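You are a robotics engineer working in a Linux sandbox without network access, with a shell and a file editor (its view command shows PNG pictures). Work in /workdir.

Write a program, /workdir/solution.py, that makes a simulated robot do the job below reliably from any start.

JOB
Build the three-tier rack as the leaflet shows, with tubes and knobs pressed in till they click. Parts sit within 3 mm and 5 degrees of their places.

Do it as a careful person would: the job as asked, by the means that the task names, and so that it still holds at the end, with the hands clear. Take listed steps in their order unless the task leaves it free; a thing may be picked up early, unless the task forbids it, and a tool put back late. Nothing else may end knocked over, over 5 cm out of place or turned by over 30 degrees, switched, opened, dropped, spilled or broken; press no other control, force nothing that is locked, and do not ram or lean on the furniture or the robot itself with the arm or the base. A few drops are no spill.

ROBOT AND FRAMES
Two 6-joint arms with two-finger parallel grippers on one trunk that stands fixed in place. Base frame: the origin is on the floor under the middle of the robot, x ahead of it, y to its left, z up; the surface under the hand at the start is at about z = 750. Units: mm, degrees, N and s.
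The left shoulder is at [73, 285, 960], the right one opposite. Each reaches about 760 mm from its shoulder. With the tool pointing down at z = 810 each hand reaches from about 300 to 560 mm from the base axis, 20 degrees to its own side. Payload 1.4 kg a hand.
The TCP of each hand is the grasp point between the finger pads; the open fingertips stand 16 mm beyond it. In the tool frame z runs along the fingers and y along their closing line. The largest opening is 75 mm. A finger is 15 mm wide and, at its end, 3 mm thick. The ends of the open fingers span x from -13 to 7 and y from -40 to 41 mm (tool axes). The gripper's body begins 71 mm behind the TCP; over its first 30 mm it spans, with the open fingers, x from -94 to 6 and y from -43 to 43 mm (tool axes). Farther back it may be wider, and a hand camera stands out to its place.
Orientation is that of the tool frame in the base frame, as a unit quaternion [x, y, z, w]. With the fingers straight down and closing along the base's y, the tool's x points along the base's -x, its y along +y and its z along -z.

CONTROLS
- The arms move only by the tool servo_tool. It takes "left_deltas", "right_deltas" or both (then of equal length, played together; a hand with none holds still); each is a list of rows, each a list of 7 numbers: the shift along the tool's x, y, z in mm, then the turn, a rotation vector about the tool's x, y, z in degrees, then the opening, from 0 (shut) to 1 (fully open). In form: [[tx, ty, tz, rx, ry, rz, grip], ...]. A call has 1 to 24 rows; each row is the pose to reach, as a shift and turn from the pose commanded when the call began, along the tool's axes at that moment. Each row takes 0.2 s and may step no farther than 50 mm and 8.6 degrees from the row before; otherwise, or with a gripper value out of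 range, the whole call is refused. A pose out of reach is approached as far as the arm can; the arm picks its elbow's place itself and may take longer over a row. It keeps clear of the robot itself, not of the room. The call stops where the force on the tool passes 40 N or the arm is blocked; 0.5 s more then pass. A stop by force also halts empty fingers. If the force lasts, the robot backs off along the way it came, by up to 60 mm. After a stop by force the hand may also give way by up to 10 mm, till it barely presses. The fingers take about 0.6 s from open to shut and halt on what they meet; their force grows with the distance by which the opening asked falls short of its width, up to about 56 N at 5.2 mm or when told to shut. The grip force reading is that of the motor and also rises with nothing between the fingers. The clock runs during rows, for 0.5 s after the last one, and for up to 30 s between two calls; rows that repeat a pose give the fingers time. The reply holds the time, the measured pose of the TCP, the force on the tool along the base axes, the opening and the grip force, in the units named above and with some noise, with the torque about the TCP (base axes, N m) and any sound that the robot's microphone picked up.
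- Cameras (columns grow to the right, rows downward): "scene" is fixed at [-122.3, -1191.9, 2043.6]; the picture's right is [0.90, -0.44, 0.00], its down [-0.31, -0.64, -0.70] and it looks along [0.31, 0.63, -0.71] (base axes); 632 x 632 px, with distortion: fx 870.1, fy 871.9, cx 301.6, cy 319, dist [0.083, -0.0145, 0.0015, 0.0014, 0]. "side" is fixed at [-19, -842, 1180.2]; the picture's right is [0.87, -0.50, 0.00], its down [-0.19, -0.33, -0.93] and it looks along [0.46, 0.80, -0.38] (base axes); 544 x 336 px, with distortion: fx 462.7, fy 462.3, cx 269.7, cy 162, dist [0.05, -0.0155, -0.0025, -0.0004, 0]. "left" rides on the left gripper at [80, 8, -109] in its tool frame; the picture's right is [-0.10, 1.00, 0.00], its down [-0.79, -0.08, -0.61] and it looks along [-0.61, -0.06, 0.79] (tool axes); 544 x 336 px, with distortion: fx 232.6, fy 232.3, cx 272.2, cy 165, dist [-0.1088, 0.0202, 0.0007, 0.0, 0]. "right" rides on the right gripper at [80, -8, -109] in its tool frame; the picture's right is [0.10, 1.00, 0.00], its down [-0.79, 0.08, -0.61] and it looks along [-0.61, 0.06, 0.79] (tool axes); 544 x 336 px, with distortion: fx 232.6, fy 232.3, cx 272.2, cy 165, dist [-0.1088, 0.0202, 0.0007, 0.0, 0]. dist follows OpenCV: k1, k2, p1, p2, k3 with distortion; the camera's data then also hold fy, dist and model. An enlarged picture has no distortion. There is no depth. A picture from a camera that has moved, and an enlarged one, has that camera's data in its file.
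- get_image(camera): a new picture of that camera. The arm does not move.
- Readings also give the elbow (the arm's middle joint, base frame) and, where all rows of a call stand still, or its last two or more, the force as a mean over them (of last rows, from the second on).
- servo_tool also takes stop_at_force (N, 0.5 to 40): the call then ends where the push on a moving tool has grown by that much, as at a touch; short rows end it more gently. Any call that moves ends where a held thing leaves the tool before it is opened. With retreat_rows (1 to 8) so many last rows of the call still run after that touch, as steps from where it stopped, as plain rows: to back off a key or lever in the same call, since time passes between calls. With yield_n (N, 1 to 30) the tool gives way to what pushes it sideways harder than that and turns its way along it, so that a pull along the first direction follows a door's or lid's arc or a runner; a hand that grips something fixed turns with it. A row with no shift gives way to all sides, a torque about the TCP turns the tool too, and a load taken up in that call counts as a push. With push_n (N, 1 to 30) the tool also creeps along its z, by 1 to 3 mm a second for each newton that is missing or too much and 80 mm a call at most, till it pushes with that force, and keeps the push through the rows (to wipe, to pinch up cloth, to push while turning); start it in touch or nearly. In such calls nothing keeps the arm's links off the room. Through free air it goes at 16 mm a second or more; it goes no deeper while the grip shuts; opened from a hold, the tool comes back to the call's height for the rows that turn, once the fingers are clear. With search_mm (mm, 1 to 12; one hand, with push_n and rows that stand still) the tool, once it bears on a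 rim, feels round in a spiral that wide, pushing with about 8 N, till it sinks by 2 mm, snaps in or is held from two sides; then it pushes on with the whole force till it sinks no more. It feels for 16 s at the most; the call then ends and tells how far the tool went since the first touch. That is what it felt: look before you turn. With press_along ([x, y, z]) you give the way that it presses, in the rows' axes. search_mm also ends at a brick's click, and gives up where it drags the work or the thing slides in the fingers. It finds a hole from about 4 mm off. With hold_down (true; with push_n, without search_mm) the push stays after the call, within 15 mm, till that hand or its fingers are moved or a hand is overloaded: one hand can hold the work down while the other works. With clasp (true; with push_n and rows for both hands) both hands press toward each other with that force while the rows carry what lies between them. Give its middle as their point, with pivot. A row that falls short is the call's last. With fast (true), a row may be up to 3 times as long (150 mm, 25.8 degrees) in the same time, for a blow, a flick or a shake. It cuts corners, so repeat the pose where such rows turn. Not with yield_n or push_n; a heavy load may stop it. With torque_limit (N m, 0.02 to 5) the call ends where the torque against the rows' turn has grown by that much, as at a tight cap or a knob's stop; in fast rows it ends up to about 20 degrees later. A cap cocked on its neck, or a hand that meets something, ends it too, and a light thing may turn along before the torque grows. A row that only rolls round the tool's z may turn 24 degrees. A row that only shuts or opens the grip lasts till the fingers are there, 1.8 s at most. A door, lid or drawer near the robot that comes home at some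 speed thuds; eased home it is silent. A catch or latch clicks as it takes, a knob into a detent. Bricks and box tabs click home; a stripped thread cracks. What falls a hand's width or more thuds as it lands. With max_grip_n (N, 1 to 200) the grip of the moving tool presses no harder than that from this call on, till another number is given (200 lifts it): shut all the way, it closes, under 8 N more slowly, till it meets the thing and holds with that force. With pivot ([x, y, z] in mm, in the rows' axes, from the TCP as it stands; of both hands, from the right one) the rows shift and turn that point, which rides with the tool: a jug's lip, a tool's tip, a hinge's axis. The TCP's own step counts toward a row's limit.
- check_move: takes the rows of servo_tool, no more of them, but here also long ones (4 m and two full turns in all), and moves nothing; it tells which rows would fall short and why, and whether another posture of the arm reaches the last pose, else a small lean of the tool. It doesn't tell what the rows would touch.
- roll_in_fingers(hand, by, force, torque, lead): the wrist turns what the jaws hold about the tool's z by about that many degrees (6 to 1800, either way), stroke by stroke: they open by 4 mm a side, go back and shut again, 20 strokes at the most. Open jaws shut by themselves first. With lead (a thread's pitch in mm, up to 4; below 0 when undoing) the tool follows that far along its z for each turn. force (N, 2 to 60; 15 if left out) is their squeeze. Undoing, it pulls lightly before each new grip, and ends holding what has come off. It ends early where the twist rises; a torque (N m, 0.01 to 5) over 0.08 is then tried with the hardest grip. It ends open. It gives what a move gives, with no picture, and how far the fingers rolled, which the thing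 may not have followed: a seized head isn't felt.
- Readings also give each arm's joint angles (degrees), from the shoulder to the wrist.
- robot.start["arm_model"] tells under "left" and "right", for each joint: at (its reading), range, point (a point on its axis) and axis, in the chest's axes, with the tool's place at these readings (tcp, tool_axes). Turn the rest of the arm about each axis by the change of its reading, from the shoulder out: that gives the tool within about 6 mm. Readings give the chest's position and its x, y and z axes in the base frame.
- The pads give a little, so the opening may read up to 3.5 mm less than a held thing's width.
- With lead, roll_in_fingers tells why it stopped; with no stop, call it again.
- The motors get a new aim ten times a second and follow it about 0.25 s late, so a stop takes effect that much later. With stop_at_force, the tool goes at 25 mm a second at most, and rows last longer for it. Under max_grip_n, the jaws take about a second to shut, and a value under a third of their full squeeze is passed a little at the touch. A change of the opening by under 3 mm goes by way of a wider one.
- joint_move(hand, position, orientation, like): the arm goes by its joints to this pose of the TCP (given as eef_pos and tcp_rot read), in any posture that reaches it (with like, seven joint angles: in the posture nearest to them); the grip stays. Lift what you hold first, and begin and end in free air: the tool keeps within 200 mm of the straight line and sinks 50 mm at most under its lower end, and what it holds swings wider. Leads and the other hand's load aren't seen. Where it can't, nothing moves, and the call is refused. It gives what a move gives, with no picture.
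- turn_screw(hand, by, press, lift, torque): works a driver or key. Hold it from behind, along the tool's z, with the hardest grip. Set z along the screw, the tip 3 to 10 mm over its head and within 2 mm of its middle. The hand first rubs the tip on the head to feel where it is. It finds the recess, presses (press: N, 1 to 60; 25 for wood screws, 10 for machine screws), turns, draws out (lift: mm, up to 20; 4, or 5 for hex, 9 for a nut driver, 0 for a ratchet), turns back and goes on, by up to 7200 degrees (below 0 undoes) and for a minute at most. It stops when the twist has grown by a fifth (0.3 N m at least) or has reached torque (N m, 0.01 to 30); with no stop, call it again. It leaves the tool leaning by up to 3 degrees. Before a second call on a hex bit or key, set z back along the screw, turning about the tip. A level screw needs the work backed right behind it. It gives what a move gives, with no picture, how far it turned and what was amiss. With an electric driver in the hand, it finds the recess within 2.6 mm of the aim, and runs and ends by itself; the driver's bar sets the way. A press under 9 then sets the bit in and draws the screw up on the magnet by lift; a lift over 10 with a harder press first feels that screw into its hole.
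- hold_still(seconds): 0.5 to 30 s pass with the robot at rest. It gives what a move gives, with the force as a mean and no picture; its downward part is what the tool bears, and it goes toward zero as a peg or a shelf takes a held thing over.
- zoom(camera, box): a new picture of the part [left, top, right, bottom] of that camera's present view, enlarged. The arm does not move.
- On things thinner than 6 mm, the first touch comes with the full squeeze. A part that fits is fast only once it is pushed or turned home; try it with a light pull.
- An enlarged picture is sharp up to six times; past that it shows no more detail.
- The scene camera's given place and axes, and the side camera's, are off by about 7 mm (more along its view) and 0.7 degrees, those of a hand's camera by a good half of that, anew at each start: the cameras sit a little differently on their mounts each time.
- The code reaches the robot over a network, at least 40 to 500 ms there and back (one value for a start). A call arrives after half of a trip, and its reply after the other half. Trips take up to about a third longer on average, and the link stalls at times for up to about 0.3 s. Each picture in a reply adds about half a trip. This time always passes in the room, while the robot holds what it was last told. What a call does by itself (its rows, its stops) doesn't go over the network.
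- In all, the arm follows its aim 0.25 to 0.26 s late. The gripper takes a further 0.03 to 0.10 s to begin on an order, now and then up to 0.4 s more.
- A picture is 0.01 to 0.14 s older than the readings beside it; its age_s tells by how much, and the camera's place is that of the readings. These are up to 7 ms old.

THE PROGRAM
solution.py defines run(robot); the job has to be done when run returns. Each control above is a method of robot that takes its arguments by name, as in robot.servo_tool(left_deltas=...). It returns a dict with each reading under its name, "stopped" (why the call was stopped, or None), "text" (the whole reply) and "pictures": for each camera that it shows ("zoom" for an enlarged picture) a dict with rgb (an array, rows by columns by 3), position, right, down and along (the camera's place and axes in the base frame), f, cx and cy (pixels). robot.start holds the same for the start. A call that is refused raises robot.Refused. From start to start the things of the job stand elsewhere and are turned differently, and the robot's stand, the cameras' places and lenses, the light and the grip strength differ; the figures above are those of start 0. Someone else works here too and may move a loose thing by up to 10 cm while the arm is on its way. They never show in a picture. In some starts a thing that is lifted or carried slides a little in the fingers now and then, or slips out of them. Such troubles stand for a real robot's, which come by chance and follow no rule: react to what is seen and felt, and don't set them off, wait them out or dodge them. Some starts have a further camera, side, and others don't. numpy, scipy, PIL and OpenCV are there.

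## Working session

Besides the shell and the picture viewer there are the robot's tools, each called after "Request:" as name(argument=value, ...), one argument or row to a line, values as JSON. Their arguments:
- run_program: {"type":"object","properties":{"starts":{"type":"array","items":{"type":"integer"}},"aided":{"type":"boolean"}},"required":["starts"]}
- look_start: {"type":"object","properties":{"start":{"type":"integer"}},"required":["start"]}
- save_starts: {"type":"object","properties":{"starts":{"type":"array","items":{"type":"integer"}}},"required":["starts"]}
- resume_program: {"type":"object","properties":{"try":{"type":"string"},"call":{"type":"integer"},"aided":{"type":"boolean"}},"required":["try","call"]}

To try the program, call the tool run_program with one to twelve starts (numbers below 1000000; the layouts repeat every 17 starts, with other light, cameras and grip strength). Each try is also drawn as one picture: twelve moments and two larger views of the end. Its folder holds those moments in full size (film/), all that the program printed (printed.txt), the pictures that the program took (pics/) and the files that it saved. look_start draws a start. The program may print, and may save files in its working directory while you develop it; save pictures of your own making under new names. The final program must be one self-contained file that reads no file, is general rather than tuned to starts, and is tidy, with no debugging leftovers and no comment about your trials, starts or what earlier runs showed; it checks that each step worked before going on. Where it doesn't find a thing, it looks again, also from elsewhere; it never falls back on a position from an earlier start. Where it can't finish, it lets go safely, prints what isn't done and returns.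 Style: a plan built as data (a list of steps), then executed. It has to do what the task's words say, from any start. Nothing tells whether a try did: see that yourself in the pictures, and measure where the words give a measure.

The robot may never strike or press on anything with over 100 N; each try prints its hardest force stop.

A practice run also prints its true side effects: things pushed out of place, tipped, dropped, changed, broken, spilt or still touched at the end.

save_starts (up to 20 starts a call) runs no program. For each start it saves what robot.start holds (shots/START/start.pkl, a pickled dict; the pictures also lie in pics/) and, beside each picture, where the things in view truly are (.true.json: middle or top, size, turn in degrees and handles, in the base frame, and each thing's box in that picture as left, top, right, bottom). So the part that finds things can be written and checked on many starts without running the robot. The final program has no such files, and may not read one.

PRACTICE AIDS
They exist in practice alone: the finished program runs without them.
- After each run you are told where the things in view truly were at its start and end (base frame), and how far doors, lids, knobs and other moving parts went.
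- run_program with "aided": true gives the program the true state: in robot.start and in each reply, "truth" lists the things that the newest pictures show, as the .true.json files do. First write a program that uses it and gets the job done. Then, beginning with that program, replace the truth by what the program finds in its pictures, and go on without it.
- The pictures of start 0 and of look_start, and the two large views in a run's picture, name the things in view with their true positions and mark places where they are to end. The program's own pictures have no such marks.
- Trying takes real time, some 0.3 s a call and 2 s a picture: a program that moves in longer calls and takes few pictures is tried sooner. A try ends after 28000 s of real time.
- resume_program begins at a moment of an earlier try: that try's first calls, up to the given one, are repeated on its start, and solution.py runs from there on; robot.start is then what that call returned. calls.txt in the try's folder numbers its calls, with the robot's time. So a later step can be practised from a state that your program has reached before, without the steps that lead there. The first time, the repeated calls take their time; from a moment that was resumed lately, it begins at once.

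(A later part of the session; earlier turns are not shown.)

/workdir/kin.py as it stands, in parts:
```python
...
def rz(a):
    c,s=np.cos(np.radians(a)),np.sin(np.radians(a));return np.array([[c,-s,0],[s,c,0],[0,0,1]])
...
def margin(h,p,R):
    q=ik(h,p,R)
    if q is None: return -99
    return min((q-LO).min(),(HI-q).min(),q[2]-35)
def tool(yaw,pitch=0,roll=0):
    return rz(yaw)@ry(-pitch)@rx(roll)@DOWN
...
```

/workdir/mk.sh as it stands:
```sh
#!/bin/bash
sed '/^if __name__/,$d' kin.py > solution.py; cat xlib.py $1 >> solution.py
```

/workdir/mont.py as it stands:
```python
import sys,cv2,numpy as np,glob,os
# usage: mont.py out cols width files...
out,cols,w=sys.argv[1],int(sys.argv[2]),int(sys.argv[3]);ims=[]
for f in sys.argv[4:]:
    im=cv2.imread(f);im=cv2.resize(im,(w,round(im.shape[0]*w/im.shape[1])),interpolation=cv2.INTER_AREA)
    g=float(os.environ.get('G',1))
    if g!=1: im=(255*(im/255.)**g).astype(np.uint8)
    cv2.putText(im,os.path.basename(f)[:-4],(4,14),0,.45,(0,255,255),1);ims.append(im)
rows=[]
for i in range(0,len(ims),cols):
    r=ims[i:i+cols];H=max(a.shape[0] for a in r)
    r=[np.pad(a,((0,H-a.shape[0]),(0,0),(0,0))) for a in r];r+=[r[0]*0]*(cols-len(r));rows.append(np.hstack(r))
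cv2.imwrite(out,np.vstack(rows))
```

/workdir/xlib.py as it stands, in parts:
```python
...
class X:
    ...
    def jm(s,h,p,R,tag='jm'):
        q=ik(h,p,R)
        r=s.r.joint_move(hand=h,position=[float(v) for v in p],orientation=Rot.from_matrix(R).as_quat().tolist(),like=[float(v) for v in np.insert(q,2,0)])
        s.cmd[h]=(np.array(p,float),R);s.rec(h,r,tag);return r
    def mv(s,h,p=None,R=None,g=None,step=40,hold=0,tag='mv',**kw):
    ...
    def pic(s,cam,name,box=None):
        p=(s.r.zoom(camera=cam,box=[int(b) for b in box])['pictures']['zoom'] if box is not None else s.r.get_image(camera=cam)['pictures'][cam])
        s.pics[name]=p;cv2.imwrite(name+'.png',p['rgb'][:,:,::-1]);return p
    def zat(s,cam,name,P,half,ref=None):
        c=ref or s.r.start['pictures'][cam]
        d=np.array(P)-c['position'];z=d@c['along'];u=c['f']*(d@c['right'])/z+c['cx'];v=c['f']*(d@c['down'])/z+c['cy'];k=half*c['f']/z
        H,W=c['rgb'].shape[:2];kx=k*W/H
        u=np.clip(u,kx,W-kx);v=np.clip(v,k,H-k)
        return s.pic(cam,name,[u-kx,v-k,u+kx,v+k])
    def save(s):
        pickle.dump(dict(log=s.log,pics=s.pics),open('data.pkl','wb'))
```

View /workdir/v/a.png

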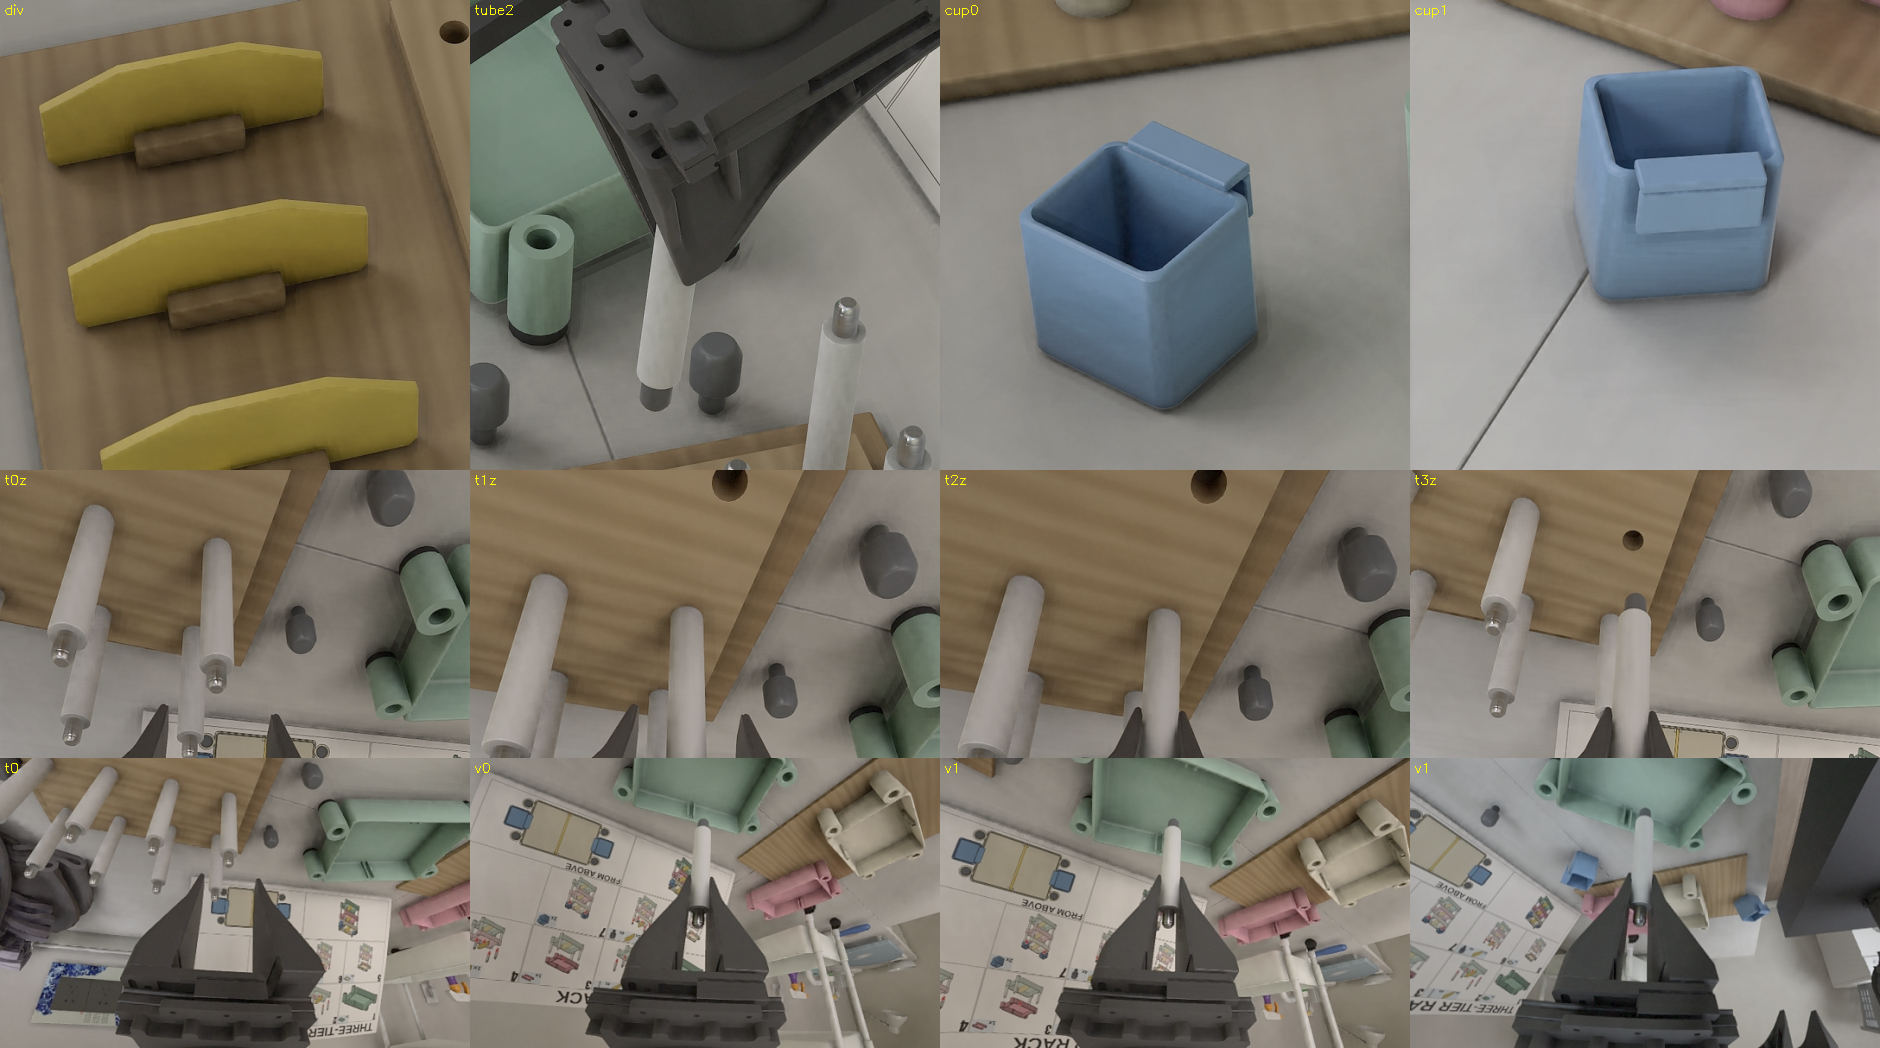

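```bash
cd /workdir
cat > geo.py <<'E'
import numpy as np, cv2
from scipy.spatial.transform import Rotation as Rot
from kin import rx,ry,rz
def frame(R=np.eye(3),p=(0,0,0)):
    T=np.eye(4);T[:3,:3]=R;T[:3,3]=p;return T
def inv(T): return frame(T[:3,:3].T,-T[:3,:3].T@T[:3,3])
def apply(T,P): return np.asarray(P,float)@T[:3,:3].T+T[:3,3]
def twist(v): return frame(Rot.from_rotvec(v[3:],degrees=True).as_matrix(),v[:3])
def untwist(T): return np.r_[T[:3,3],Rot.from_matrix(T[:3,:3]).as_rotvec(degrees=True)]
from scipy.spatial import ConvexHull
PLANES=16
def solid(points,shrink=.35):
    eq=np.unique(ConvexHull(points).equations.round(5),axis=0)
    eq[:,3]+=shrink
    return np.vstack([eq,np.tile([0,0,0,-1.],(PLANES-len(eq),1))])
def box(x0,x1,y0,y1,z0,z1): return [(x,y,z) for x in(x0,x1) for y in(y0,y1) for z in(z0,z1)]
def ring(r,z,c=(0,0),n=12,a0=0,a1=360):
    a=np.radians(np.linspace(a0,a1,n+1))
    return np.c_[c[0]+r*np.cos(a),c[1]+r*np.sin(a),np.full(n+1,float(z))]
def rounded(hx,hy,r,z,cx=0):
    pts=np.vstack([ring(r,z,(cx+sx*(hx-r),sy*(hy-r)),4,a,a+90) for a,sx,sy in((0,1,1),(90,-1,1),(180,-1,-1),(270,1,-1))])
    return np.vstack([pts,pts[:1]])
class Shape:
    def __init__(s,step):
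        s.step=step;s.P=[];s.T=[];s.tag=[];s.lift=[];s.cones=[];s.solids=[];s.hulls=[]
    def line(s,pts,tag,step=None,lift=0):
        pts=np.array(pts,float);seg=np.diff(pts,axis=0);L=np.linalg.norm(seg,axis=1);cum=np.r_[0,np.cumsum(L)]
        n=max(1,round(cum[-1]/(step or s.step)));t=(np.arange(n)+.5)*cum[-1]/n;i=np.searchsorted(cum,t)-1
        s.P+=list(pts[i]+seg[i]*((t-cum[i])/L[i])[:,None]);s.T+=list(seg[i]/L[i,None]);s.tag+=[tag]*n;s.lift+=[lift]*n
    def circle(s,r,z,c,tag,n=20,lift=0):
        a=(np.arange(n)+.5)*2*np.pi/n
        s.P+=list(np.c_[c[0]+r*np.cos(a),c[1]+r*np.sin(a),np.full(n,z)]);s.T+=list(np.c_[-np.sin(a),np.cos(a),0*a]);s.tag+=[tag]*n;s.lift+=[lift]*n
    def cone(s,c,r0,z0,r1,z1,tag,n=6,body=True,facing=None):
        s.cones.append((np.array(c,float),r0,z0,r1,z1,tag,n,facing))
        if body:s.body(np.vstack([ring(r0,z0,c)[:-1],ring(r1,z1,c)[:-1]]))
    def body(s,pts): s.solids.append(solid(pts));s.hulls.append(np.array(pts,float))
    def done(s):
        s.P,s.T,s.tag,s.lift,s.solids=map(np.array,(s.P,s.T,s.tag,s.lift,s.solids));return s
    def edges(s,eye):
        P,T,tag,lift=[s.P],[s.T],[s.tag],[s.lift]
        for c,r0,z0,r1,z1,t,n,facing in s.cones:
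            e=eye[:2]-c;k=np.clip((r0+(r1-r0)*(eye[2]-z0)/(z1-z0))/np.hypot(*e),-1,1)
            for sg in(1,-1):
                a=np.arctan2(e[1],e[0])+sg*np.arccos(k);u=np.array([np.cos(a),np.sin(a)])
                A,B=np.r_[c+r0*u,z0],np.r_[c+r1*u,z1]
                ok=abs(k)<1 and (facing is None or (u*facing).min()>0)
                P.append(A+np.outer((np.arange(n)+.5)/n,B-A));T.append(np.tile((B-A)/np.linalg.norm(B-A),(n,1)));tag.append([t]*n);lift.append([0 if ok else np.nan]*n)
        return np.vstack(P),np.vstack(T),np.concatenate(tag),np.concatenate(lift)
def hidden(P,eye,solids):
    n=solids[:,:,:3].reshape(-1,3).astype(np.float32);d=solids[:,:,3].reshape(-1).astype(np.float32)
    a=P.astype(np.float32)@n.T+d;b=(n@eye.astype(np.float32)+d)-a
    b[np.abs(b)<1e-6]=1e-6
    t=(-a/b).reshape(len(P),-1,PLANES);b=b.reshape(t.shape)
    return (np.where(b>0,t,1).min(2)>np.where(b<0,t,0).max(2)).any(1)
class View:
    def __init__(s,pic):
        s.rgb=pic['rgb'];s.h,s.w=s.rgb.shape[:2]
        s.f=np.array([pic['f'],pic.get('fy',pic['f'])]);s.c=np.array([pic['cx'],pic['cy']]);s.dist=pic.get('dist')
        U,_,V=np.linalg.svd(np.array([pic['right'],pic['down'],pic['along']]).T)
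        s.T=frame(U@V,pic['position'])
        s.img=cv2.GaussianBlur(np.log(s.rgb.astype(np.float32)+12),(0,0),.7)
    def px(s,Pc):
        xy=Pc[...,:2]/np.maximum(Pc[...,2:],1)
        if s.dist is not None:
            k1,k2,p1,p2=s.dist[:4];x,y=xy[...,0],xy[...,1];r2=np.minimum(x*x+y*y,3);g=1+k1*r2+k2*r2*r2
            xy=np.stack([x*g+2*p1*x*y+p2*(r2+2*x*x),y*g+p1*(r2+2*y*y)+2*p2*x*y],-1)
        return xy*s.f+s.c
    def sample(s,uv):
        uv=(uv+OFF).astype(np.float32)
        return cv2.remap(s.img,uv[...,0],uv[...,1],cv2.INTER_LINEAR,borderMode=cv2.BORDER_REPLICATE)
OFF=0.0
def outline(view,shape,T):
    eye=inv(T)[:3,3];P,Tn,tag,lift=shape.edges(eye)
    ok=~np.isnan(lift);Q=P+np.outer(np.nan_to_num(lift),[0,0,1]);ok&=~hidden(Q,eye,shape.solids)
    uv=view.px(apply(T,P));t=view.px(apply(T,P+.2*Tn))-uv;t/=np.linalg.norm(t,axis=1)[:,None]+1e-9
    ok&=(uv>3).all(1)&(uv[:,0]<view.w-4)&(uv[:,1]<view.h-4)
    return P,uv,np.c_[-t[:,1],t[:,0]],tag,ok
def seek(view,uv,n,L):
    s=np.arange(-L-1,L+1.01,.5);t=np.c_[n[:,1],-n[:,0]]
    prof=sum(view.sample(uv[:,None]+s[None,:,None]*n[:,None]+k*t[:,None]) for k in(-1,0,1))/3
    g=prof[:,2:]-prof[:,:-2];s=s[1:-1]
    m=g.mean(2,keepdims=True);g=np.sqrt(m[...,0]**2+3*((g-m)**2).sum(2))
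    peak=(g[:,1:-1]>=g[:,:-2])&(g[:,1:-1]>g[:,2:])
    sc=np.where(peak,np.sqrt(g[:,1:-1])*np.exp(-.5*(s[1:-1]/(.7*L))**2),0);i=sc.argmax(1)+1;r=np.arange(len(g))
    a,b,c=g[r,i-1],g[r,i],g[r,i+1]
    return s[i]+.25*np.clip((a-c)/(a-2*b+c-1e-9),-1,1),np.where(sc.max(1)>0,b,0)
def draw(view,shape,T,k=1,im=None,gamma=.6):
    if im is None: im=cv2.resize((255*(view.rgb[:,:,::-1]/255.)**gamma).astype(np.uint8),None,fx=k,fy=k,interpolation=cv2.INTER_CUBIC)
    P,uv,n,tag,ok=outline(view,shape,T)
    for u in uv[ok]: cv2.circle(im,tuple(np.round(((u+OFF+.5)*k-.5)*16).astype(int)),14,(0,0,255),-1,cv2.LINE_AA,4)
    return im
E
cat > shapes0.py <<'E'
from geo import *
TRAY=dict(hx=75,hy=55,wall=3,cr=7,px=86,py=40,pr=11,h=38,hole=4.6,cs=5.8,cd=1.2,ribx=2.4,ribw=2.4,riby=47,ribz=-2,rz=0,bz=-38)
def tray(D,feet=False):
    g=type('D',(),D);s=Shape(4)
    s.line(rounded(g.hx,g.hy,g.cr,g.rz),'rim');s.line(rounded(g.hx-g.wall,g.hy-g.wall,g.cr-g.wall,g.rz),'inner');s.line(rounded(g.hx,g.hy,g.cr,g.bz),'base')
    for sx in(1,-1):
        s.body(box(sx*(g.hx-g.wall),sx*g.hx,-g.hy+4,g.hy-4,-g.h,g.rz));s.body(box(-g.hx+4,g.hx-4,sx*(g.hy-g.wall),sx*g.hy,-g.h,g.rz))
        for sy in(1,-1):
            c=(sx*g.px,sy*g.py)
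            s.cone(c,g.pr,-g.h,g.pr,0,'post');s.circle(g.pr,0,c,'top',24);s.circle(g.pr,-g.h,c,'foot',16)
            s.circle(g.cs,0,c,'cs',16);s.circle(g.hole,-g.cd,c,'hole',16,lift=g.cd)
            for x in(g.ribx,g.ribx+g.ribw): s.line([(sx*x,sy*g.riby,-g.h+6),(sx*x,sy*g.riby,g.ribz-2)],'rib')
            s.line([(sx*g.ribx,sy*(g.hy-g.wall),g.ribz),(sx*g.ribx,sy*g.riby,g.ribz),(sx*(g.ribx+g.ribw),sy*g.riby,g.ribz),(sx*(g.ribx+g.ribw),sy*(g.hy-g.wall),g.ribz)],'ribtop',1.5)
            s.body(box(sx*g.ribx,sx*(g.ribx+g.ribw),sy*g.riby,sy*(g.hy-g.wall),-g.h,g.ribz))
    s.body(box(-g.hx+2,g.hx-2,-g.hy+2,g.hy-2,-g.h,-g.h+3))
    return s.done()
from scipy.optimize import least_squares
def calib(make,D,free,obs,Ls=(12,8,5,3,2,2),tags=None):
    """obs: list of [view,T]; fits poses and shape numbers together"""
    D=dict(D)
    for L in Ls:
        sh=make(D);alt=[make({**D,k:D[k]+.01}) for k in free];rows=[];res=[];ws=[];tg=[]
        for j,(v,T) in enumerate(obs):
            P,uv,n,tag,ok=outline(v,sh,T);off,st=seek(v,uv,n,L)
            if tags: ok&=np.isin(tag,tags)
            J=np.zeros((len(P),6*len(obs)+len(free)))
            for a in range(6): J[:,6*j+a]=((v.px(apply(T@twist(np.eye(6)[a]*.01),P))-uv)*n).sum(1)/.01
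            for a,s2 in enumerate(alt):
                P2=s2.edges(inv(T)[:3,3])[0]
                if len(P2)==len(P):J[:,6*len(obs)+a]=((v.px(apply(T,P2))-uv)*n).sum(1)/.01
            rows.append(J[ok]);res.append(off[ok]);ws.append(np.minimum(st[ok]/.05,1));tg.append(tag[ok])
        J,r,w0,tg=np.vstack(rows),np.concatenate(res),np.concatenate(ws),np.concatenate(tg);x=np.zeros(J.shape[1])
        for it in range(8):
            w=w0/(1+((r-J@x)/max(L/4,.5))**2)**2
            x=np.linalg.solve(J.T@(J*w[:,None])+np.diag([.01]*(6*len(obs))+[1]*len(free)),J.T@(w*r))
        for j,o in enumerate(obs):o[1]=o[1]@twist(x[6*j:6*j+6])
        for a,k in enumerate(free):D[k]+=x[6*len(obs)+a]
    e=r-J@x
    print({t:(round(float(np.median(np.abs(e[tg==t]))),2),round(float(w[tg==t].mean()),2)) for t in map(str,np.unique(tg))})
    return D
def shift_search(v,sh,T,rad=60):
    P,uv,n,tag,ok=outline(v,sh,T);uv,n=uv[ok],n[ok]
    im=cv2.GaussianBlur(v.img,(0,0),2);gx=cv2.Sobel(im,-1,1,0)/8;gy=cv2.Sobel(im,-1,0,1)/8
    best=(-1,)
    for dx in range(-rad,rad+1,3):
        for dy in range(-rad,rad+1,3):
            x=np.clip(uv[:,0]+dx,0,v.w-1).astype(int);y=np.clip(uv[:,1]+dy,0,v.h-1).astype(int)
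            s=np.minimum(np.linalg.norm(gx[y,x]*n[:,:1]+gy[y,x]*n[:,1:],axis=1),.04).mean()
            if s>best[0]:best=(s,dx,dy)
    T=T.copy();T[:2,3]+=np.array(best[1:])/v.f*T[2,3];return T
E
cat > c1.py <<'E'
from shapes0 import *
import pickle,json
obs=[]
for s in(4,12,13):
    d=pickle.load(open(f'runs/006_start{s}/data.pkl','rb'));tr=d['log'][0]['r'].get('truth') or []
    tr=json.load(open(f'shots/{s}/pics/000_scene.true.json'))['things']
    for n in('pink','cream','green'):
        t=[t for t in tr if n in t['name']]
        if not t: continue
        t=t[0];v=View(d['pics'][n]);T=inv(v.T)@frame(rz(t['yaw']),[*t['centre'][:2],796])
        obs.append([v,shift_search(v,tray(TRAY),T)])
calib(tray,TRAY,[],obs)
D=calib(tray,TRAY,[k for k in TRAY if k not in('px','cd')],obs,(6,5,4,3,3,2,2,2))
print({k:round(float(v),2) for k,v in D.items()})
ims=[draw(v,tray(D),T,1.5) for v,T in obs]
cv2.imwrite('v/a.png',np.hstack([ims[3],ims[-2]]))
E
python3 c1.py
```

```text
{'base': (0.16, 0.6), 'cs': (1.0, 0.2), 'foot': (0.89, 0.23), 'hole': (0.98, 0.22), 'inner': (0.65, 0.31), 'post': (0.92, 0.25), 'rib': (0.81, 0.23), 'ribtop': (0.66, 0.22), 'rim': (0.24, 0.52), 'top': (0.92, 0.18)}
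{'base': (0.19, 0.6), 'cs': (0.16, 0.65), 'foot': (0.16, 0.66), 'hole': (0.18, 0.67), 'inner': (0.66, 0.34), 'post': (0.29, 0.56), 'rib': (0.46, 0.39), 'ribtop': (0.38, 0.45), 'rim': (0.43, 0.4), 'top': (0.15, 0.68)}
{'hx': 75.13, 'hy': 55.08, 'wall': 2.51, 'cr': 6.34, 'px': 86.0, 'py': 39.25, 'pr': 11.51, 'h': 38.28, 'hole': 5.27, 'cs': 6.51, 'cd': 1.2, 'ribx': 2.74, 'ribw': 2.66, 'riby': 47.51, 'ribz': -3.45, 'rz': -0.46, 'bz': -36.85}
```

View /workdir/v/a.png

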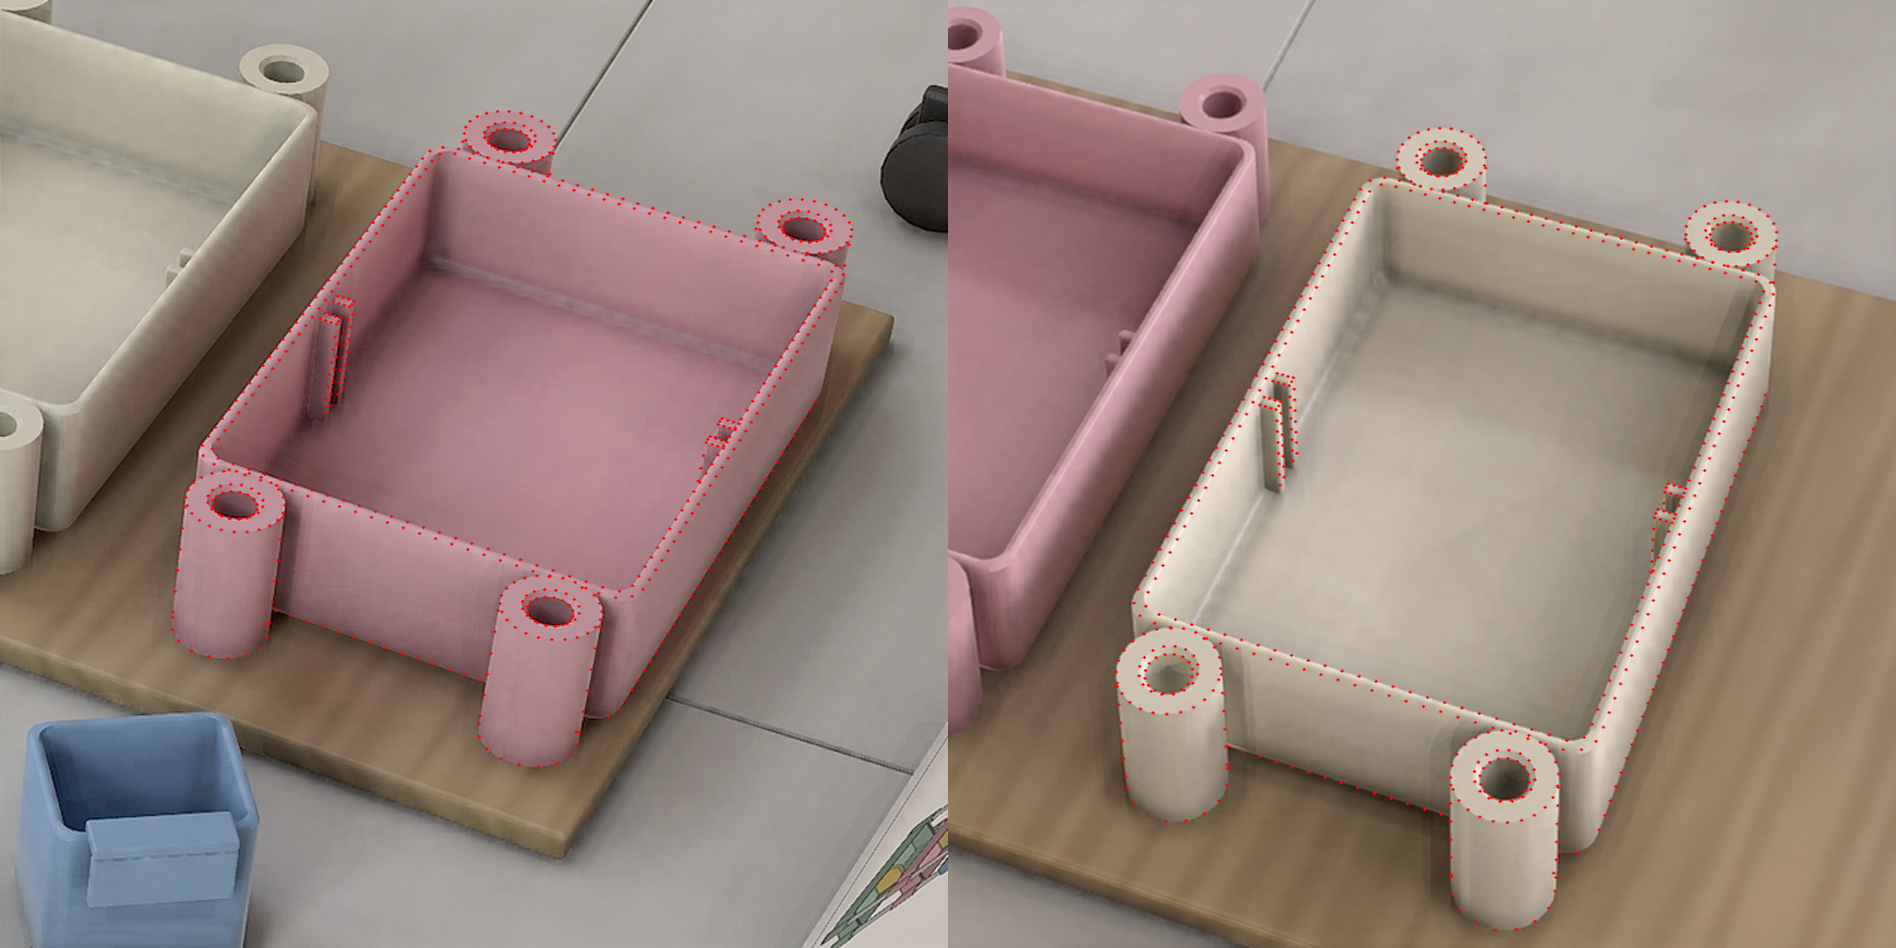

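```bash
cd /workdir; cat >> shapes0.py <<'E'
TRAY.update(px=85.5,py=39,pr=11.5,h=38,hole=5.25,cs=6.5,wall=2.6,cr=6.3,ribx=2.7,ribw=2.6,riby=47.2,ribz=-3.4,rz=-.45,bz=-36.7,hx=74.8,hy=54.8)
TUBE=dict(r=7,L=77,pr=4,pl=11,pt=13,ptr=2.5,sr=4.8,sl=9.5,st=11,str_=3.5)
def tube(D):
    g=type('D',(),D);s=Shape(3);c=(0,0)
    s.cone(c,g.r,0,g.r,g.L,'side',24);s.circle(g.r,0,c,'low',24);s.circle(g.r,g.L,c,'high',24)
    s.cone(c,g.pr,g.L,g.pr,g.L+g.pl,'pin',4);s.cone(c,g.pr,g.L+g.pl,g.ptr,g.L+g.pt,'pintip',1);s.circle(g.ptr,g.L+g.pt,c,'pintop',10)
    s.cone(c,g.sr,-g.sl,g.sr,0,'stub',4);s.circle(g.sr,-g.sl,c,'stubend',16)
    return s.done()
DIV=dict(t=2,hl=51,hb=48,zb=4,zs=33,ht=22,H=46)
def divider(D):
    g=type('D',(),D);s=Shape(3)
    o=[(g.hb,0),(g.hl,g.zb),(g.hl,g.zs),(g.ht,g.H),(-g.ht,g.H),(-g.hl,g.zs),(-g.hl,g.zb),(-g.hb,0)]
    for x in(g.t,-g.t):
        for i in range(8):
            (a,b),(c,d)=o[i],o[(i+1)%8];s.line([(x,a,b),(x,c,d)],'e%d'%min(i,6-i) if i<7 else 'bottom',[2,3.3,3.3,3.3,3.3,3.3,2,3.3][i])
    for y,z in o:s.line([(g.t,y,z),(-g.t,y,z)],'cross',2)
    s.body([(x,y,z) for x in(g.t,-g.t) for y,z in o])
    return s.done()
CUP=dict(hx=19,hy=23,H=45,wall=2.5,cr=5,ky=16,k0=16.5,k1=29,kz=48,kt=2.5,lz=33,lt=2.5,bz=1)
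def cup(D):
    g=type('D',(),D);s=Shape(2.5)
    s.line(rounded(g.hx,g.hy,g.cr,g.H),'rim');s.line(rounded(g.hx-g.wall,g.hy-g.wall,g.cr-g.wall,g.H),'inner');s.line(rounded(g.hx,g.hy,g.cr,g.bz),'base')
    for sx in(1,-1):
        s.body(box(sx*(g.hx-g.wall),sx*g.hx,-g.hy+3,g.hy-3,0,g.H));s.body(box(-g.hx+3,g.hx-3,sx*(g.hy-g.wall),sx*g.hy,0,g.H))
        for sy in(1,-1):s.cone((sx*(g.hx-g.cr),sy*(g.hy-g.cr)),g.cr,2,g.cr,g.H-1,'corner',14,False,(sx,sy))
        y=sx*g.ky
        for a,b in(((g.k0,g.kz),(g.k1,g.kz)),((g.k1,g.kz),(g.k1,g.lz)),((g.k1-g.lt,g.lz),(g.k1-g.lt,g.kz-g.kt)),((g.k1-g.lt,g.kz-g.kt),(g.hx,g.kz-g.kt))):s.line([(a[0],y,a[1]),(b[0],y,b[1])],'hookside',2)
    for x,z,t in((g.k0,g.kz,'hook0'),(g.k1,g.kz,'hook1'),(g.k1,g.lz,'lip')):s.line([(x,-g.ky,z),(x,g.ky,z)],t)
    s.body(box(g.k0,g.k1,-g.ky,g.ky,g.kz-g.kt,g.kz));s.body(box(g.k1-g.lt,g.k1,-g.ky,g.ky,g.lz,g.kz));s.body(box(-g.hx+2,g.hx-2,-g.hy+2,g.hy-2,0,3))
    return s.done()
KNOB=dict(r=9,z0=11,z1=27,H=31,tr=5.5,sr=4.8,sz=1)
def knob(D):
    g=type('D',(),D);s=Shape(2);c=(0,0)
    s.cone(c,g.r,g.z0,g.r,g.z1,'side',8);s.cone(c,g.r,g.z1,g.tr,g.H,'cham',2);s.circle(g.r,g.z0,c,'low',24);s.circle(g.tr,g.H,c,'top',16)
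    s.cone(c,g.sr,g.sz,g.sr,g.z0,'stub',5);s.circle(g.sr,g.sz,c,'stubend',16)
    return s.done()
E
cat > e3.py <<'E'
def run(robot):
    x=X(robot);np.set_printoptions(precision=2,suppress=True,linewidth=160)
    tr=robot.start['truth'];g=lambda n:[t for t in tr if n in t['name']]
    x.jm('left',[150,560,1000],tool(60,10))
    x.jm('right',[150,-560,1000],tool(-60,10))
    for cam in('scene','side'):
        x.pic(cam,cam)
        for i,t in enumerate(g('cup')):x.zat(cam,f'{cam}cup{i}',t['centre'],55)
        for i,t in enumerate(g('divider')):x.zat(cam,f'{cam}div{i}',t['centre'],65)
        x.zat(cam,f'{cam}tube',g('tube')[4]['centre'],70)
    c=np.array(g('divider')[0]['centre']);R=tool(0,15)
    x.jm('right',c+[0,0,130],R);x.mv('right',c+[0,0,70],R,.35);x.pic('right','d0')
    x.mv('right',c+[0,0,14],R);x.pic('right','d1');r=x.mv('right',g=0);print(r['right_opening'])
    x.mv('right',c+[0,0,130],R,step=15);x.pic('right','d2')
    for cam in('scene','side'):x.zat(cam,cam+'held',c+[0,0,116],70)
    x.mv('right',c+[0,0,14],R,step=15);x.mv('right',g=.35);x.mv('right',c+[0,0,160],R);x.mv('right',g=1)
    rng=np.random.default_rng(1)
    for h,n in(('right','green'),('left','cream')):
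        if h=='left':x.jm('right',[150,-560,1000],tool(-60,10))
        c=np.array(g(n)[0]['centre']);a=np.degrees(np.arctan2(c[1]+(300 if h=='right' else -300),c[0]-60))
        for i in range(14):
            while True:
                R=tool(a+rng.uniform(-70,70),rng.uniform(0,35),rng.uniform(-10,10));p=c+[rng.uniform(-20,20),rng.uniform(-20,20),rng.uniform(110,260)]
                d=R@[-.61,0,.79];d=np.array([d[0],d[1],0]);p=p-d*(p[2]-850)*.7
                if margin(h,p,R)>5:break
            x.jm(h,p,R);x.pic(h,f'{h}{i}');x.pics[f'{h}{i}']['r']=x.log[-1]
            if i%3==0:
                x.mv(h,p+[0,0,25]);x.mv(h,p);x.pic(h,f'{h}{i}a');x.pics[f'{h}{i}a']['r']=x.log[-1]
                x.mv(h,p+[15,15,-10],R@rz(5));x.mv(h,p,R);x.pic(h,f'{h}{i}b');x.pics[f'{h}{i}b']['r']=x.log[-1]
    x.save()
E
./mk.sh e3.py
```

```text
(no output)
```

Request:
run_program(
  starts=[4,13],
  aided=true,
)

```text
start 4: the program ran to its end; ended at 93 s after 147 calls; force stops 0; side effects: none; picture: runs/007_start4/film.png
truly, at the start (base frame, mm): green bottom tray middle [504.0, -7.0, 773.0], turned -71.0 degrees; pink middle tray middle [590.0, 317.0, 777.0], turned -6.0 degrees; cream top tray middle [400.0, 265.0, 777.0], turned -90.0 degrees; hanging cup middle [356.0, 41.0, 774.0], turned 42.0 degrees; hanging cup middle [248.0, 165.0, 780.0], turned 61.0 degrees; tray divider middle [345.0, -230.0, 781.0], turned -90.0 degrees; tray divider middle [345.0, -300.0, 781.0], turned -90.0 degrees; tray divider middle [345.0, -370.0, 781.0], turned -90.0 degrees; rack tube middle [560.0, -216.0, 808.0], turned 90.0 degrees; rack tube middle [560.0, -272.0, 808.0], turned 90.0 degrees; rack tube middle [560.0, -328.0, 808.0], turned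 90.0 degrees; rack tube middle [560.0, -384.0, 808.0], turned 90.0 degrees; rack tube middle [505.0, -216.0, 808.0], turned 90.0 degrees; rack tube middle [505.0, -272.0, 808.0], turned 90.0 degrees; rack tube middle [505.0, -328.0, 808.0], turned 90.0 degrees; rack tube middle [505.0, -384.0, 808.0], turned 90.0 degrees
truly, at the end (base frame, mm): green bottom tray middle [504.0, -7.0, 773.0], turned -71.0 degrees; pink middle tray middle [590.0, 317.0, 777.0], turned -6.0 degrees; cream top tray middle [400.0, 265.0, 777.0], turned -90.0 degrees; hanging cup middle [356.0, 41.0, 774.0], turned 42.0 degrees; hanging cup middle [248.0, 165.0, 780.0], turned 61.0 degrees; tray divider middle [344.0, -229.0, 781.0], turned -90.0 degrees; tray divider middle [345.0, -299.0, 781.0], turned -90.0 degrees; tray divider middle [345.0, -369.0, 781.0], turned -90.0 degrees; rack tube middle [560.0, -216.0, 808.0], turned 90.0 degrees; rack tube middle [560.0, -272.0, 808.0], turned 90.0 degrees; rack tube middle [560.0, -328.0, 808.0], turned 90.0 degrees; rack tube middle [560.0, -384.0, 808.0], turned 90.0 degrees; rack tube middle [505.0, -216.0, 808.0], turned 90.0 degrees; rack tube middle [505.0, -272.0, 808.0], turned 90.0 degrees; rack tube middle [505.0, -328.0, 808.0], turned 90.0 degrees; rack tube middle [505.0, -384.0, 808.0], turned 90.0 degrees
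2.9

start 13: the program ran to its end; ended at 92 s after 147 calls; force stops 0; side effects: none; picture: runs/007_start13/film.png
truly, at the start (base frame, mm): green bottom tray middle [354.0, -37.0, 773.0], turned -178.0 degrees; pink middle tray middle [534.0, 339.0, 777.0], turned -92.0 degrees; cream top tray middle [394.0, 344.0, 777.0], turned -92.0 degrees; hanging cup middle [278.0, 79.0, 774.0], turned -92.0 degrees; hanging cup middle [545.0, -5.0, 774.0], turned 34.0 degrees; tray divider middle [345.0, -180.0, 781.0], turned -90.0 degrees; tray divider middle [345.0, -250.0, 781.0], turned -90.0 degrees; tray divider middle [345.0, -320.0, 781.0], turned -90.0 degrees; rack tube middle [560.0, -166.0, 808.0], turned 90.0 degrees; rack tube middle [560.0, -222.0, 808.0], turned 90.0 degrees; rack tube middle [560.0, -278.0, 808.0], turned 90.0 degrees; rack tube middle [560.0, -334.0, 808.0], turned 90.0 degrees; rack tube middle [505.0, -166.0, 808.0], turned 90.0 degrees; rack tube middle [505.0, -222.0, 808.0], turned 90.0 degrees; rack tube middle [505.0, -278.0, 808.0], turned 90.0 degrees; rack tube middle [505.0, -334.0, 808.0], turned 90.0 degrees
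truly, at the end (base frame, mm): green bottom tray middle [354.0, -37.0, 773.0], turned -178.0 degrees; pink middle tray middle [534.0, 339.0, 777.0], turned -92.0 degrees; cream top tray middle [394.0, 344.0, 777.0], turned -92.0 degrees; hanging cup middle [278.0, 79.0, 774.0], turned -92.0 degrees; hanging cup middle [545.0, -5.0, 774.0], turned 34.0 degrees; tray divider middle [346.0, -180.0, 781.0], turned -90.0 degrees; tray divider middle [345.0, -250.0, 781.0], turned -90.0 degrees; tray divider middle [345.0, -320.0, 781.0], turned -90.0 degrees; rack tube middle [560.0, -166.0, 808.0], turned 90.0 degrees; rack tube middle [560.0, -222.0, 808.0], turned 90.0 degrees; rack tube middle [560.0, -278.0, 808.0], turned 90.0 degrees; rack tube middle [560.0, -334.0, 808.0], turned 90.0 degrees; rack tube middle [505.0, -166.0, 808.0], turned 90.0 degrees; rack tube middle [505.0, -222.0, 808.0], turned 90.0 degrees; rack tube middle [505.0, -278.0, 808.0], turned 90.0 degrees; rack tube middle [505.0, -334.0, 808.0], turned 90.0 degrees
3.2
```

```bash
cd /workdir; cat > c2.py <<'E'
from shapes0 import *
import pickle,json,sys
def truth(s,n):
    out={}
    for c in('scene','left','right','side'):
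        for t in json.load(open(f'shots/{s}/pics/000_{c}.true.json'))['things']:
            if n in t['name']:out[tuple(t['centre'])]=t
    return list(out.values())
def collect(make,D,n,keys,org):
    obs=[]
    for run,s,ks in keys:
        d=pickle.load(open(f'runs/{run}_start{s}/data.pkl','rb'))
        for k in ks:
            v=View(d['pics'][k]);best=None
            for t in truth(s,n):
                T=inv(v.T)@frame(rz(t['yaw']),t['centre'])@org;u=v.px(apply(inv(v.T),t['centre']));e=np.hypot(u[0]-v.w/2,u[1]-v.h/2)
                if t['tilt']==0 and e<150 and(best is None or e<best[0]):best=(e,T)
            if best:obs.append([v,shift_search(v,make(D),best[1],99)])
    return obs
if __name__=='__main__':
  ims=[]
  for make,D,n,keys,org,fix in(
    (divider,DIV,'divider',[('007',s,[f'{c}div{i}' for c in('scene',) for i in range(3)]) for s in(4,)]+[('006',12,['div'])],frame(p=(0,0,-23)),('hl','H')),
    (cup,CUP,'cup',[('007',s,[f'{c}cup{i}' for c in('scene','side') for i in range(2)]) for s in(4,13)]+[('006',12,['cup1'])],frame(p=(-5,0,-24)),('hy',))):
    obs=collect(make,D,n,keys,org)
    if n=='cup':
        o2=collect(make,D,n,keys,frame(rz(180),(5,0,-24)))
        if len(sys.argv)>1:obs=o2
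    calib(make,D,[],obs)
    D=calib(make,D,[k for k in D if k not in fix],obs,(16,12,12,8,8,6,5,4,3,3,2,2,2))
    print({k:round(float(v),2) for k,v in D.items()})
    for i,(v,T) in enumerate(obs):cv2.imwrite(f'v/{n}{i}.png',draw(v,make(D),T,1))
E
python3 c2.py; ls v; python3 mont.py v/a.png 4 450 v/divider[03].png v/cup[0-5].png
```

```text
{'bottom': (0.33, 0.46), 'cross': (0.78, 0.24), 'e0': (0.3, 0.45), 'e1': (0.24, 0.58), 'e2': (0.53, 0.36), 'e3': (0.29, 0.51)}
{'bottom': (0.14, 0.6), 'cross': (0.38, 0.37), 'e0': (0.26, 0.57), 'e1': (0.31, 0.56), 'e2': (0.21, 0.6), 'e3': (0.07, 0.82)}
{'t': 1.72, 'hl': 51.0, 'hb': 48.15, 'zb': 4.19, 'zs': 31.98, 'ht': 22.12, 'H': 46.0}
{'base': (0.72, 0.31), 'corner': (0.65, 0.26), 'hook0': (0.81, 0.2), 'hook1': (0.45, 0.32), 'hookside': (0.65, 0.25), 'inner': (0.69, 0.29), 'lip': (0.84, 0.08), 'rim': (0.79, 0.2)}
{'base': (0.32, 0.44), 'corner': (0.52, 0.32), 'hook0': (0.52, 0.29), 'hook1': (0.19, 0.54), 'hookside': (0.69, 0.26), 'inner': (0.45, 0.36), 'lip': (0.59, 0.26), 'rim': (0.64, 0.26)}
{'hx': 19.66, 'hy': 23.0, 'H': 45.2, 'wall': 2.43, 'cr': 4.42, 'ky': 16.16, 'k0': 17.26, 'k1': 27.81, 'kz': 48.21, 'kt': 2.06, 'lz': 33.29, 'lt': 0.91, 'bz': 0.64}
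a.png
b.png
cup0.png
cup1.png
cup2.png
cup3.png
cup4.png
cup5.png
cup6.png
divider0.png
divider1.png
divider2.png
divider3.png
scenes0.png
scenes1.png
scenes2.png
```

View /workdir/v/a.png

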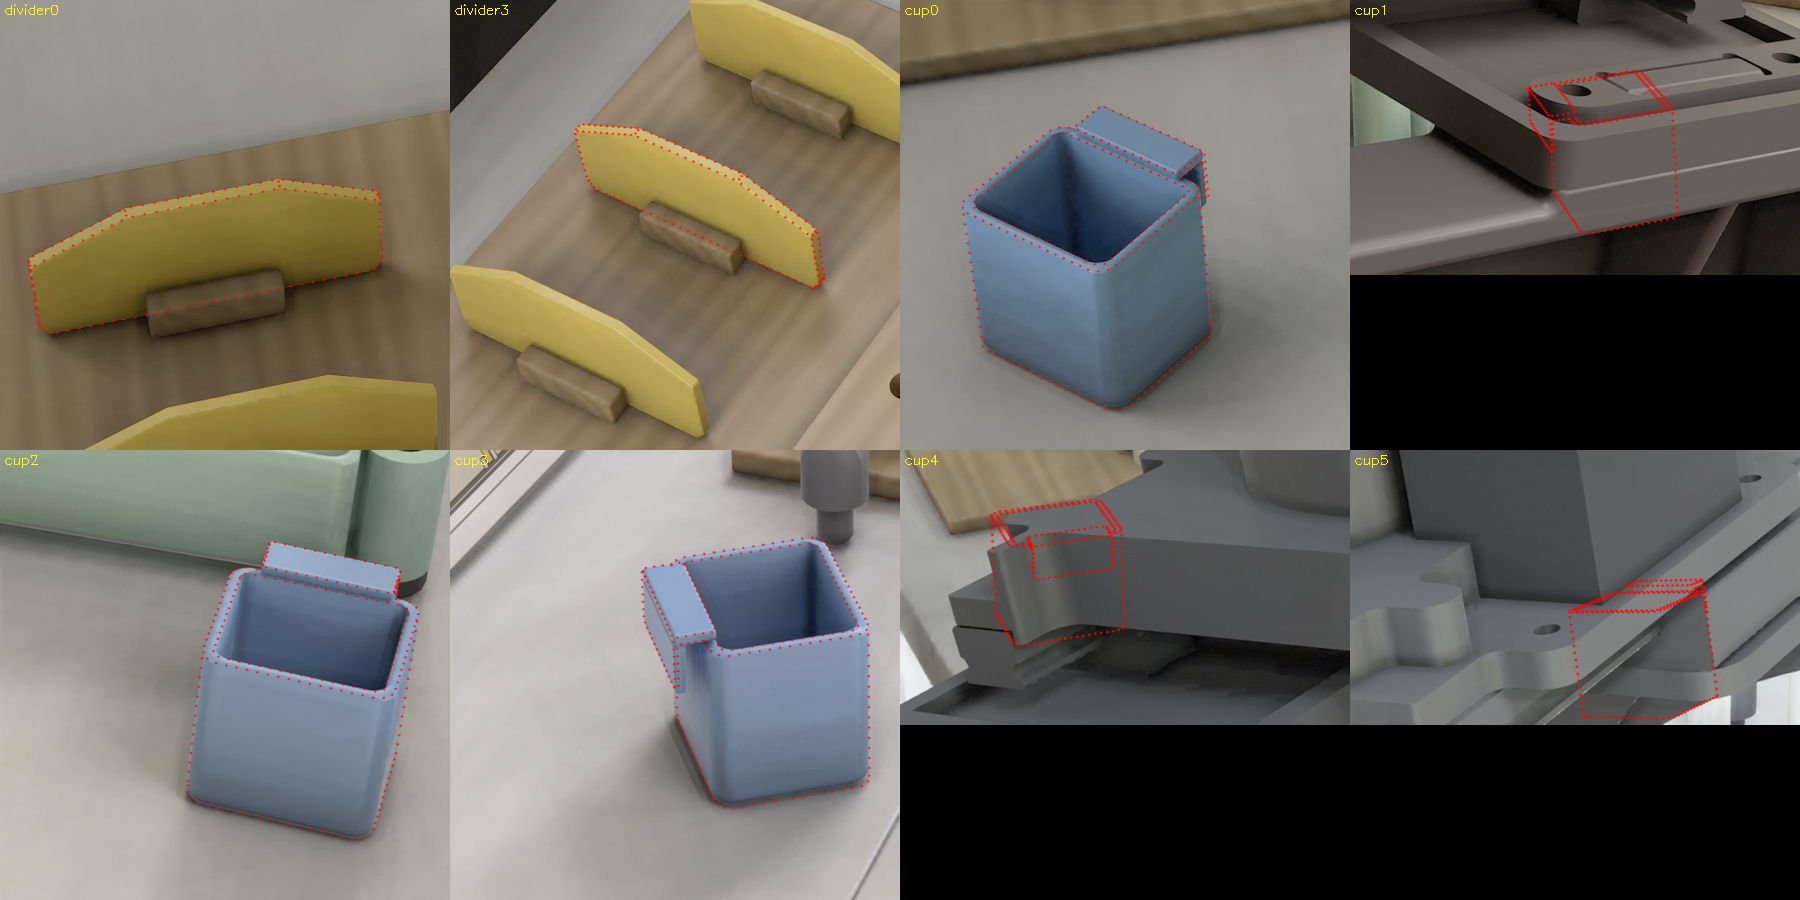

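```bash
cd /workdir; sed -i 's/def calib(make,D,free,obs,Ls=(12,8,5,3,2,2),tags=None):/def calib(make,D,free,obs,Ls=(12,8,5,3,2,2),tags=None,pw=[.01]*6):/; s/np.diag(\[.01\]\*(6\*len(obs))+\[1\]\*len(free))/np.diag(list(pw)*len(obs)+[1]*len(free))/' shapes0.py
cat > c3.py <<'E'
from c2 import *
CUP.update(hx=20,k1=28,lt=2.5,kt=3,k0=17.2)
obs=collect(cup,CUP,'cup',[('007',s,[f'scenecup{i}' for i in range(2)]) for s in(4,13)]+[('006',12,['cup1'])],frame(p=(-4,0,-24)))
calib(cup,CUP,[],obs,(20,16,12,8))
D=calib(cup,CUP,[k for k in CUP if k not in('hy',)],obs,(8,8,6,5,4,3,3,2,2,2));print({k:round(float(v),2) for k,v in D.items()})
for i,(v,T) in enumerate(obs):cv2.imwrite(f'v/cup{i}.png',draw(v,cup(D),T,1))
def onplane(v,uv,z):
    d=v.T[:3,:3]@np.r_[(np.array(uv)-v.c)/v.f,1];return v.T[:3,3]+d*(z-v.T[2,3])/d[2]
d=pickle.load(open('runs/006_start4/data.pkl','rb'));v=View(d['pics']['tube2']);k=632/470
obs=[[v,inv(v.T)@frame(p=onplane(v,(np.array(u)-[470,0])*k,750))] for u in((712,404),(484,435))]
d13=pickle.load(open('runs/004_start13/pics/../../006_start13/data.pkl','rb'))
D=dict(KNOB);pw=[.01,.01,1e4,1e4,1e4,1e4]
calib(knob,D,[],obs,(12,8),pw=pw)
D=calib(knob,D,list(D),obs,(16,12,8,8,6,5,4,3,3,2,2,2),pw=pw);print({k:round(float(v),2) for k,v in D.items()})
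im=None
for v,T in obs:im=draw(v,knob(D),T,2,im)
obs=[[v,shift_search(v,tube(TUBE),inv(v.T)@frame(p=(560,-216,769)))]]
for s,c in((4,(505,-216)),(12,(455,-66)),(13,(505,-166))):
    v2=View(pickle.load(open(f'runs/006_start{s}/data.pkl','rb'))['pics']['tube']);obs.append([v2,shift_search(v2,tube(TUBE),inv(v2.T)@frame(p=(*c,769)))])
pw=[.01,.01,.01,100,100,1e4];tags=['side','low','high','pin','pintip','pintop']
calib(tube,TUBE,[],obs,(12,8),tags,pw)
D=calib(tube,TUBE,['L','pr','pl','pt','ptr'],obs,(16,12,8,8,6,5,4,3,3,2,2,2),tags,pw);print({k:round(float(v),2) for k,v in D.items()})
im=draw(v,tube(D),obs[0][1],2,im)
cv2.imwrite('v/a.png',np.hstack([im[500:1200],cv2.resize(cv2.imread('v/cup2.png'),(700,700))]))
E
python3 c3.py
```

```text
{'base': (0.35, 0.84), 'corner': (0.83, 0.66), 'hook0': (1.09, 0.52), 'hook1': (0.59, 0.83), 'hookside': (1.39, 0.49), 'inner': (0.82, 0.62), 'lip': (0.69, 0.76), 'rim': (0.84, 0.58)}
{'base': (0.13, 0.68), 'corner': (0.29, 0.51), 'hook0': (0.36, 0.43), 'hook1': (0.09, 0.89), 'hookside': (0.46, 0.38), 'inner': (0.54, 0.35), 'lip': (0.31, 0.45), 'rim': (0.31, 0.49)}
{'hx': 19.95, 'hy': 23.0, 'H': 44.75, 'wall': 2.48, 'cr': 4.63, 'ky': 16.03, 'k0': 17.34, 'k1': 27.94, 'kz': 47.91, 'kt': 2.54, 'lz': 33.22, 'lt': 2.81, 'bz': 1.22}
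{'cham': (0.22, 0.95), 'low': (3.31, 0.24), 'side': (0.41, 0.87), 'stub': (0.32, 0.96), 'stubend': (0.9, 0.56), 'top': (1.42, 0.45)}
{'cham': (0.24, 0.61), 'low': (0.06, 0.8), 'side': (0.08, 0.87), 'stub': (0.56, 0.32), 'stubend': (0.45, 0.44), 'top': (0.32, 0.45)}
{'r': 8.83, 'z0': 12.73, 'z1': 26.29, 'H': 30.77, 'tr': 6.02, 'sr': 4.73, 'sz': 0.21}
{'high': (0.68, 0.54), 'low': (0.39, 0.66), 'pin': (0.38, 0.7), 'pintip': (1.29, 0.46), 'pintop': (0.84, 0.61), 'side': (0.58, 0.74)}
{'high': (0.55, 0.31), 'low': (0.12, 0.58), 'pin': (0.17, 0.58), 'pintip': (0.2, 0.6), 'pintop': (0.49, 0.42), 'side': (0.14, 0.68)}
{'r': 7.0, 'L': 75.32, 'pr': 3.96, 'pl': 9.61, 'pt': 11.6, 'ptr': 2.52, 'sr': 4.8, 'sl': 9.5, 'st': 11.0, 'str_': 3.5}
```

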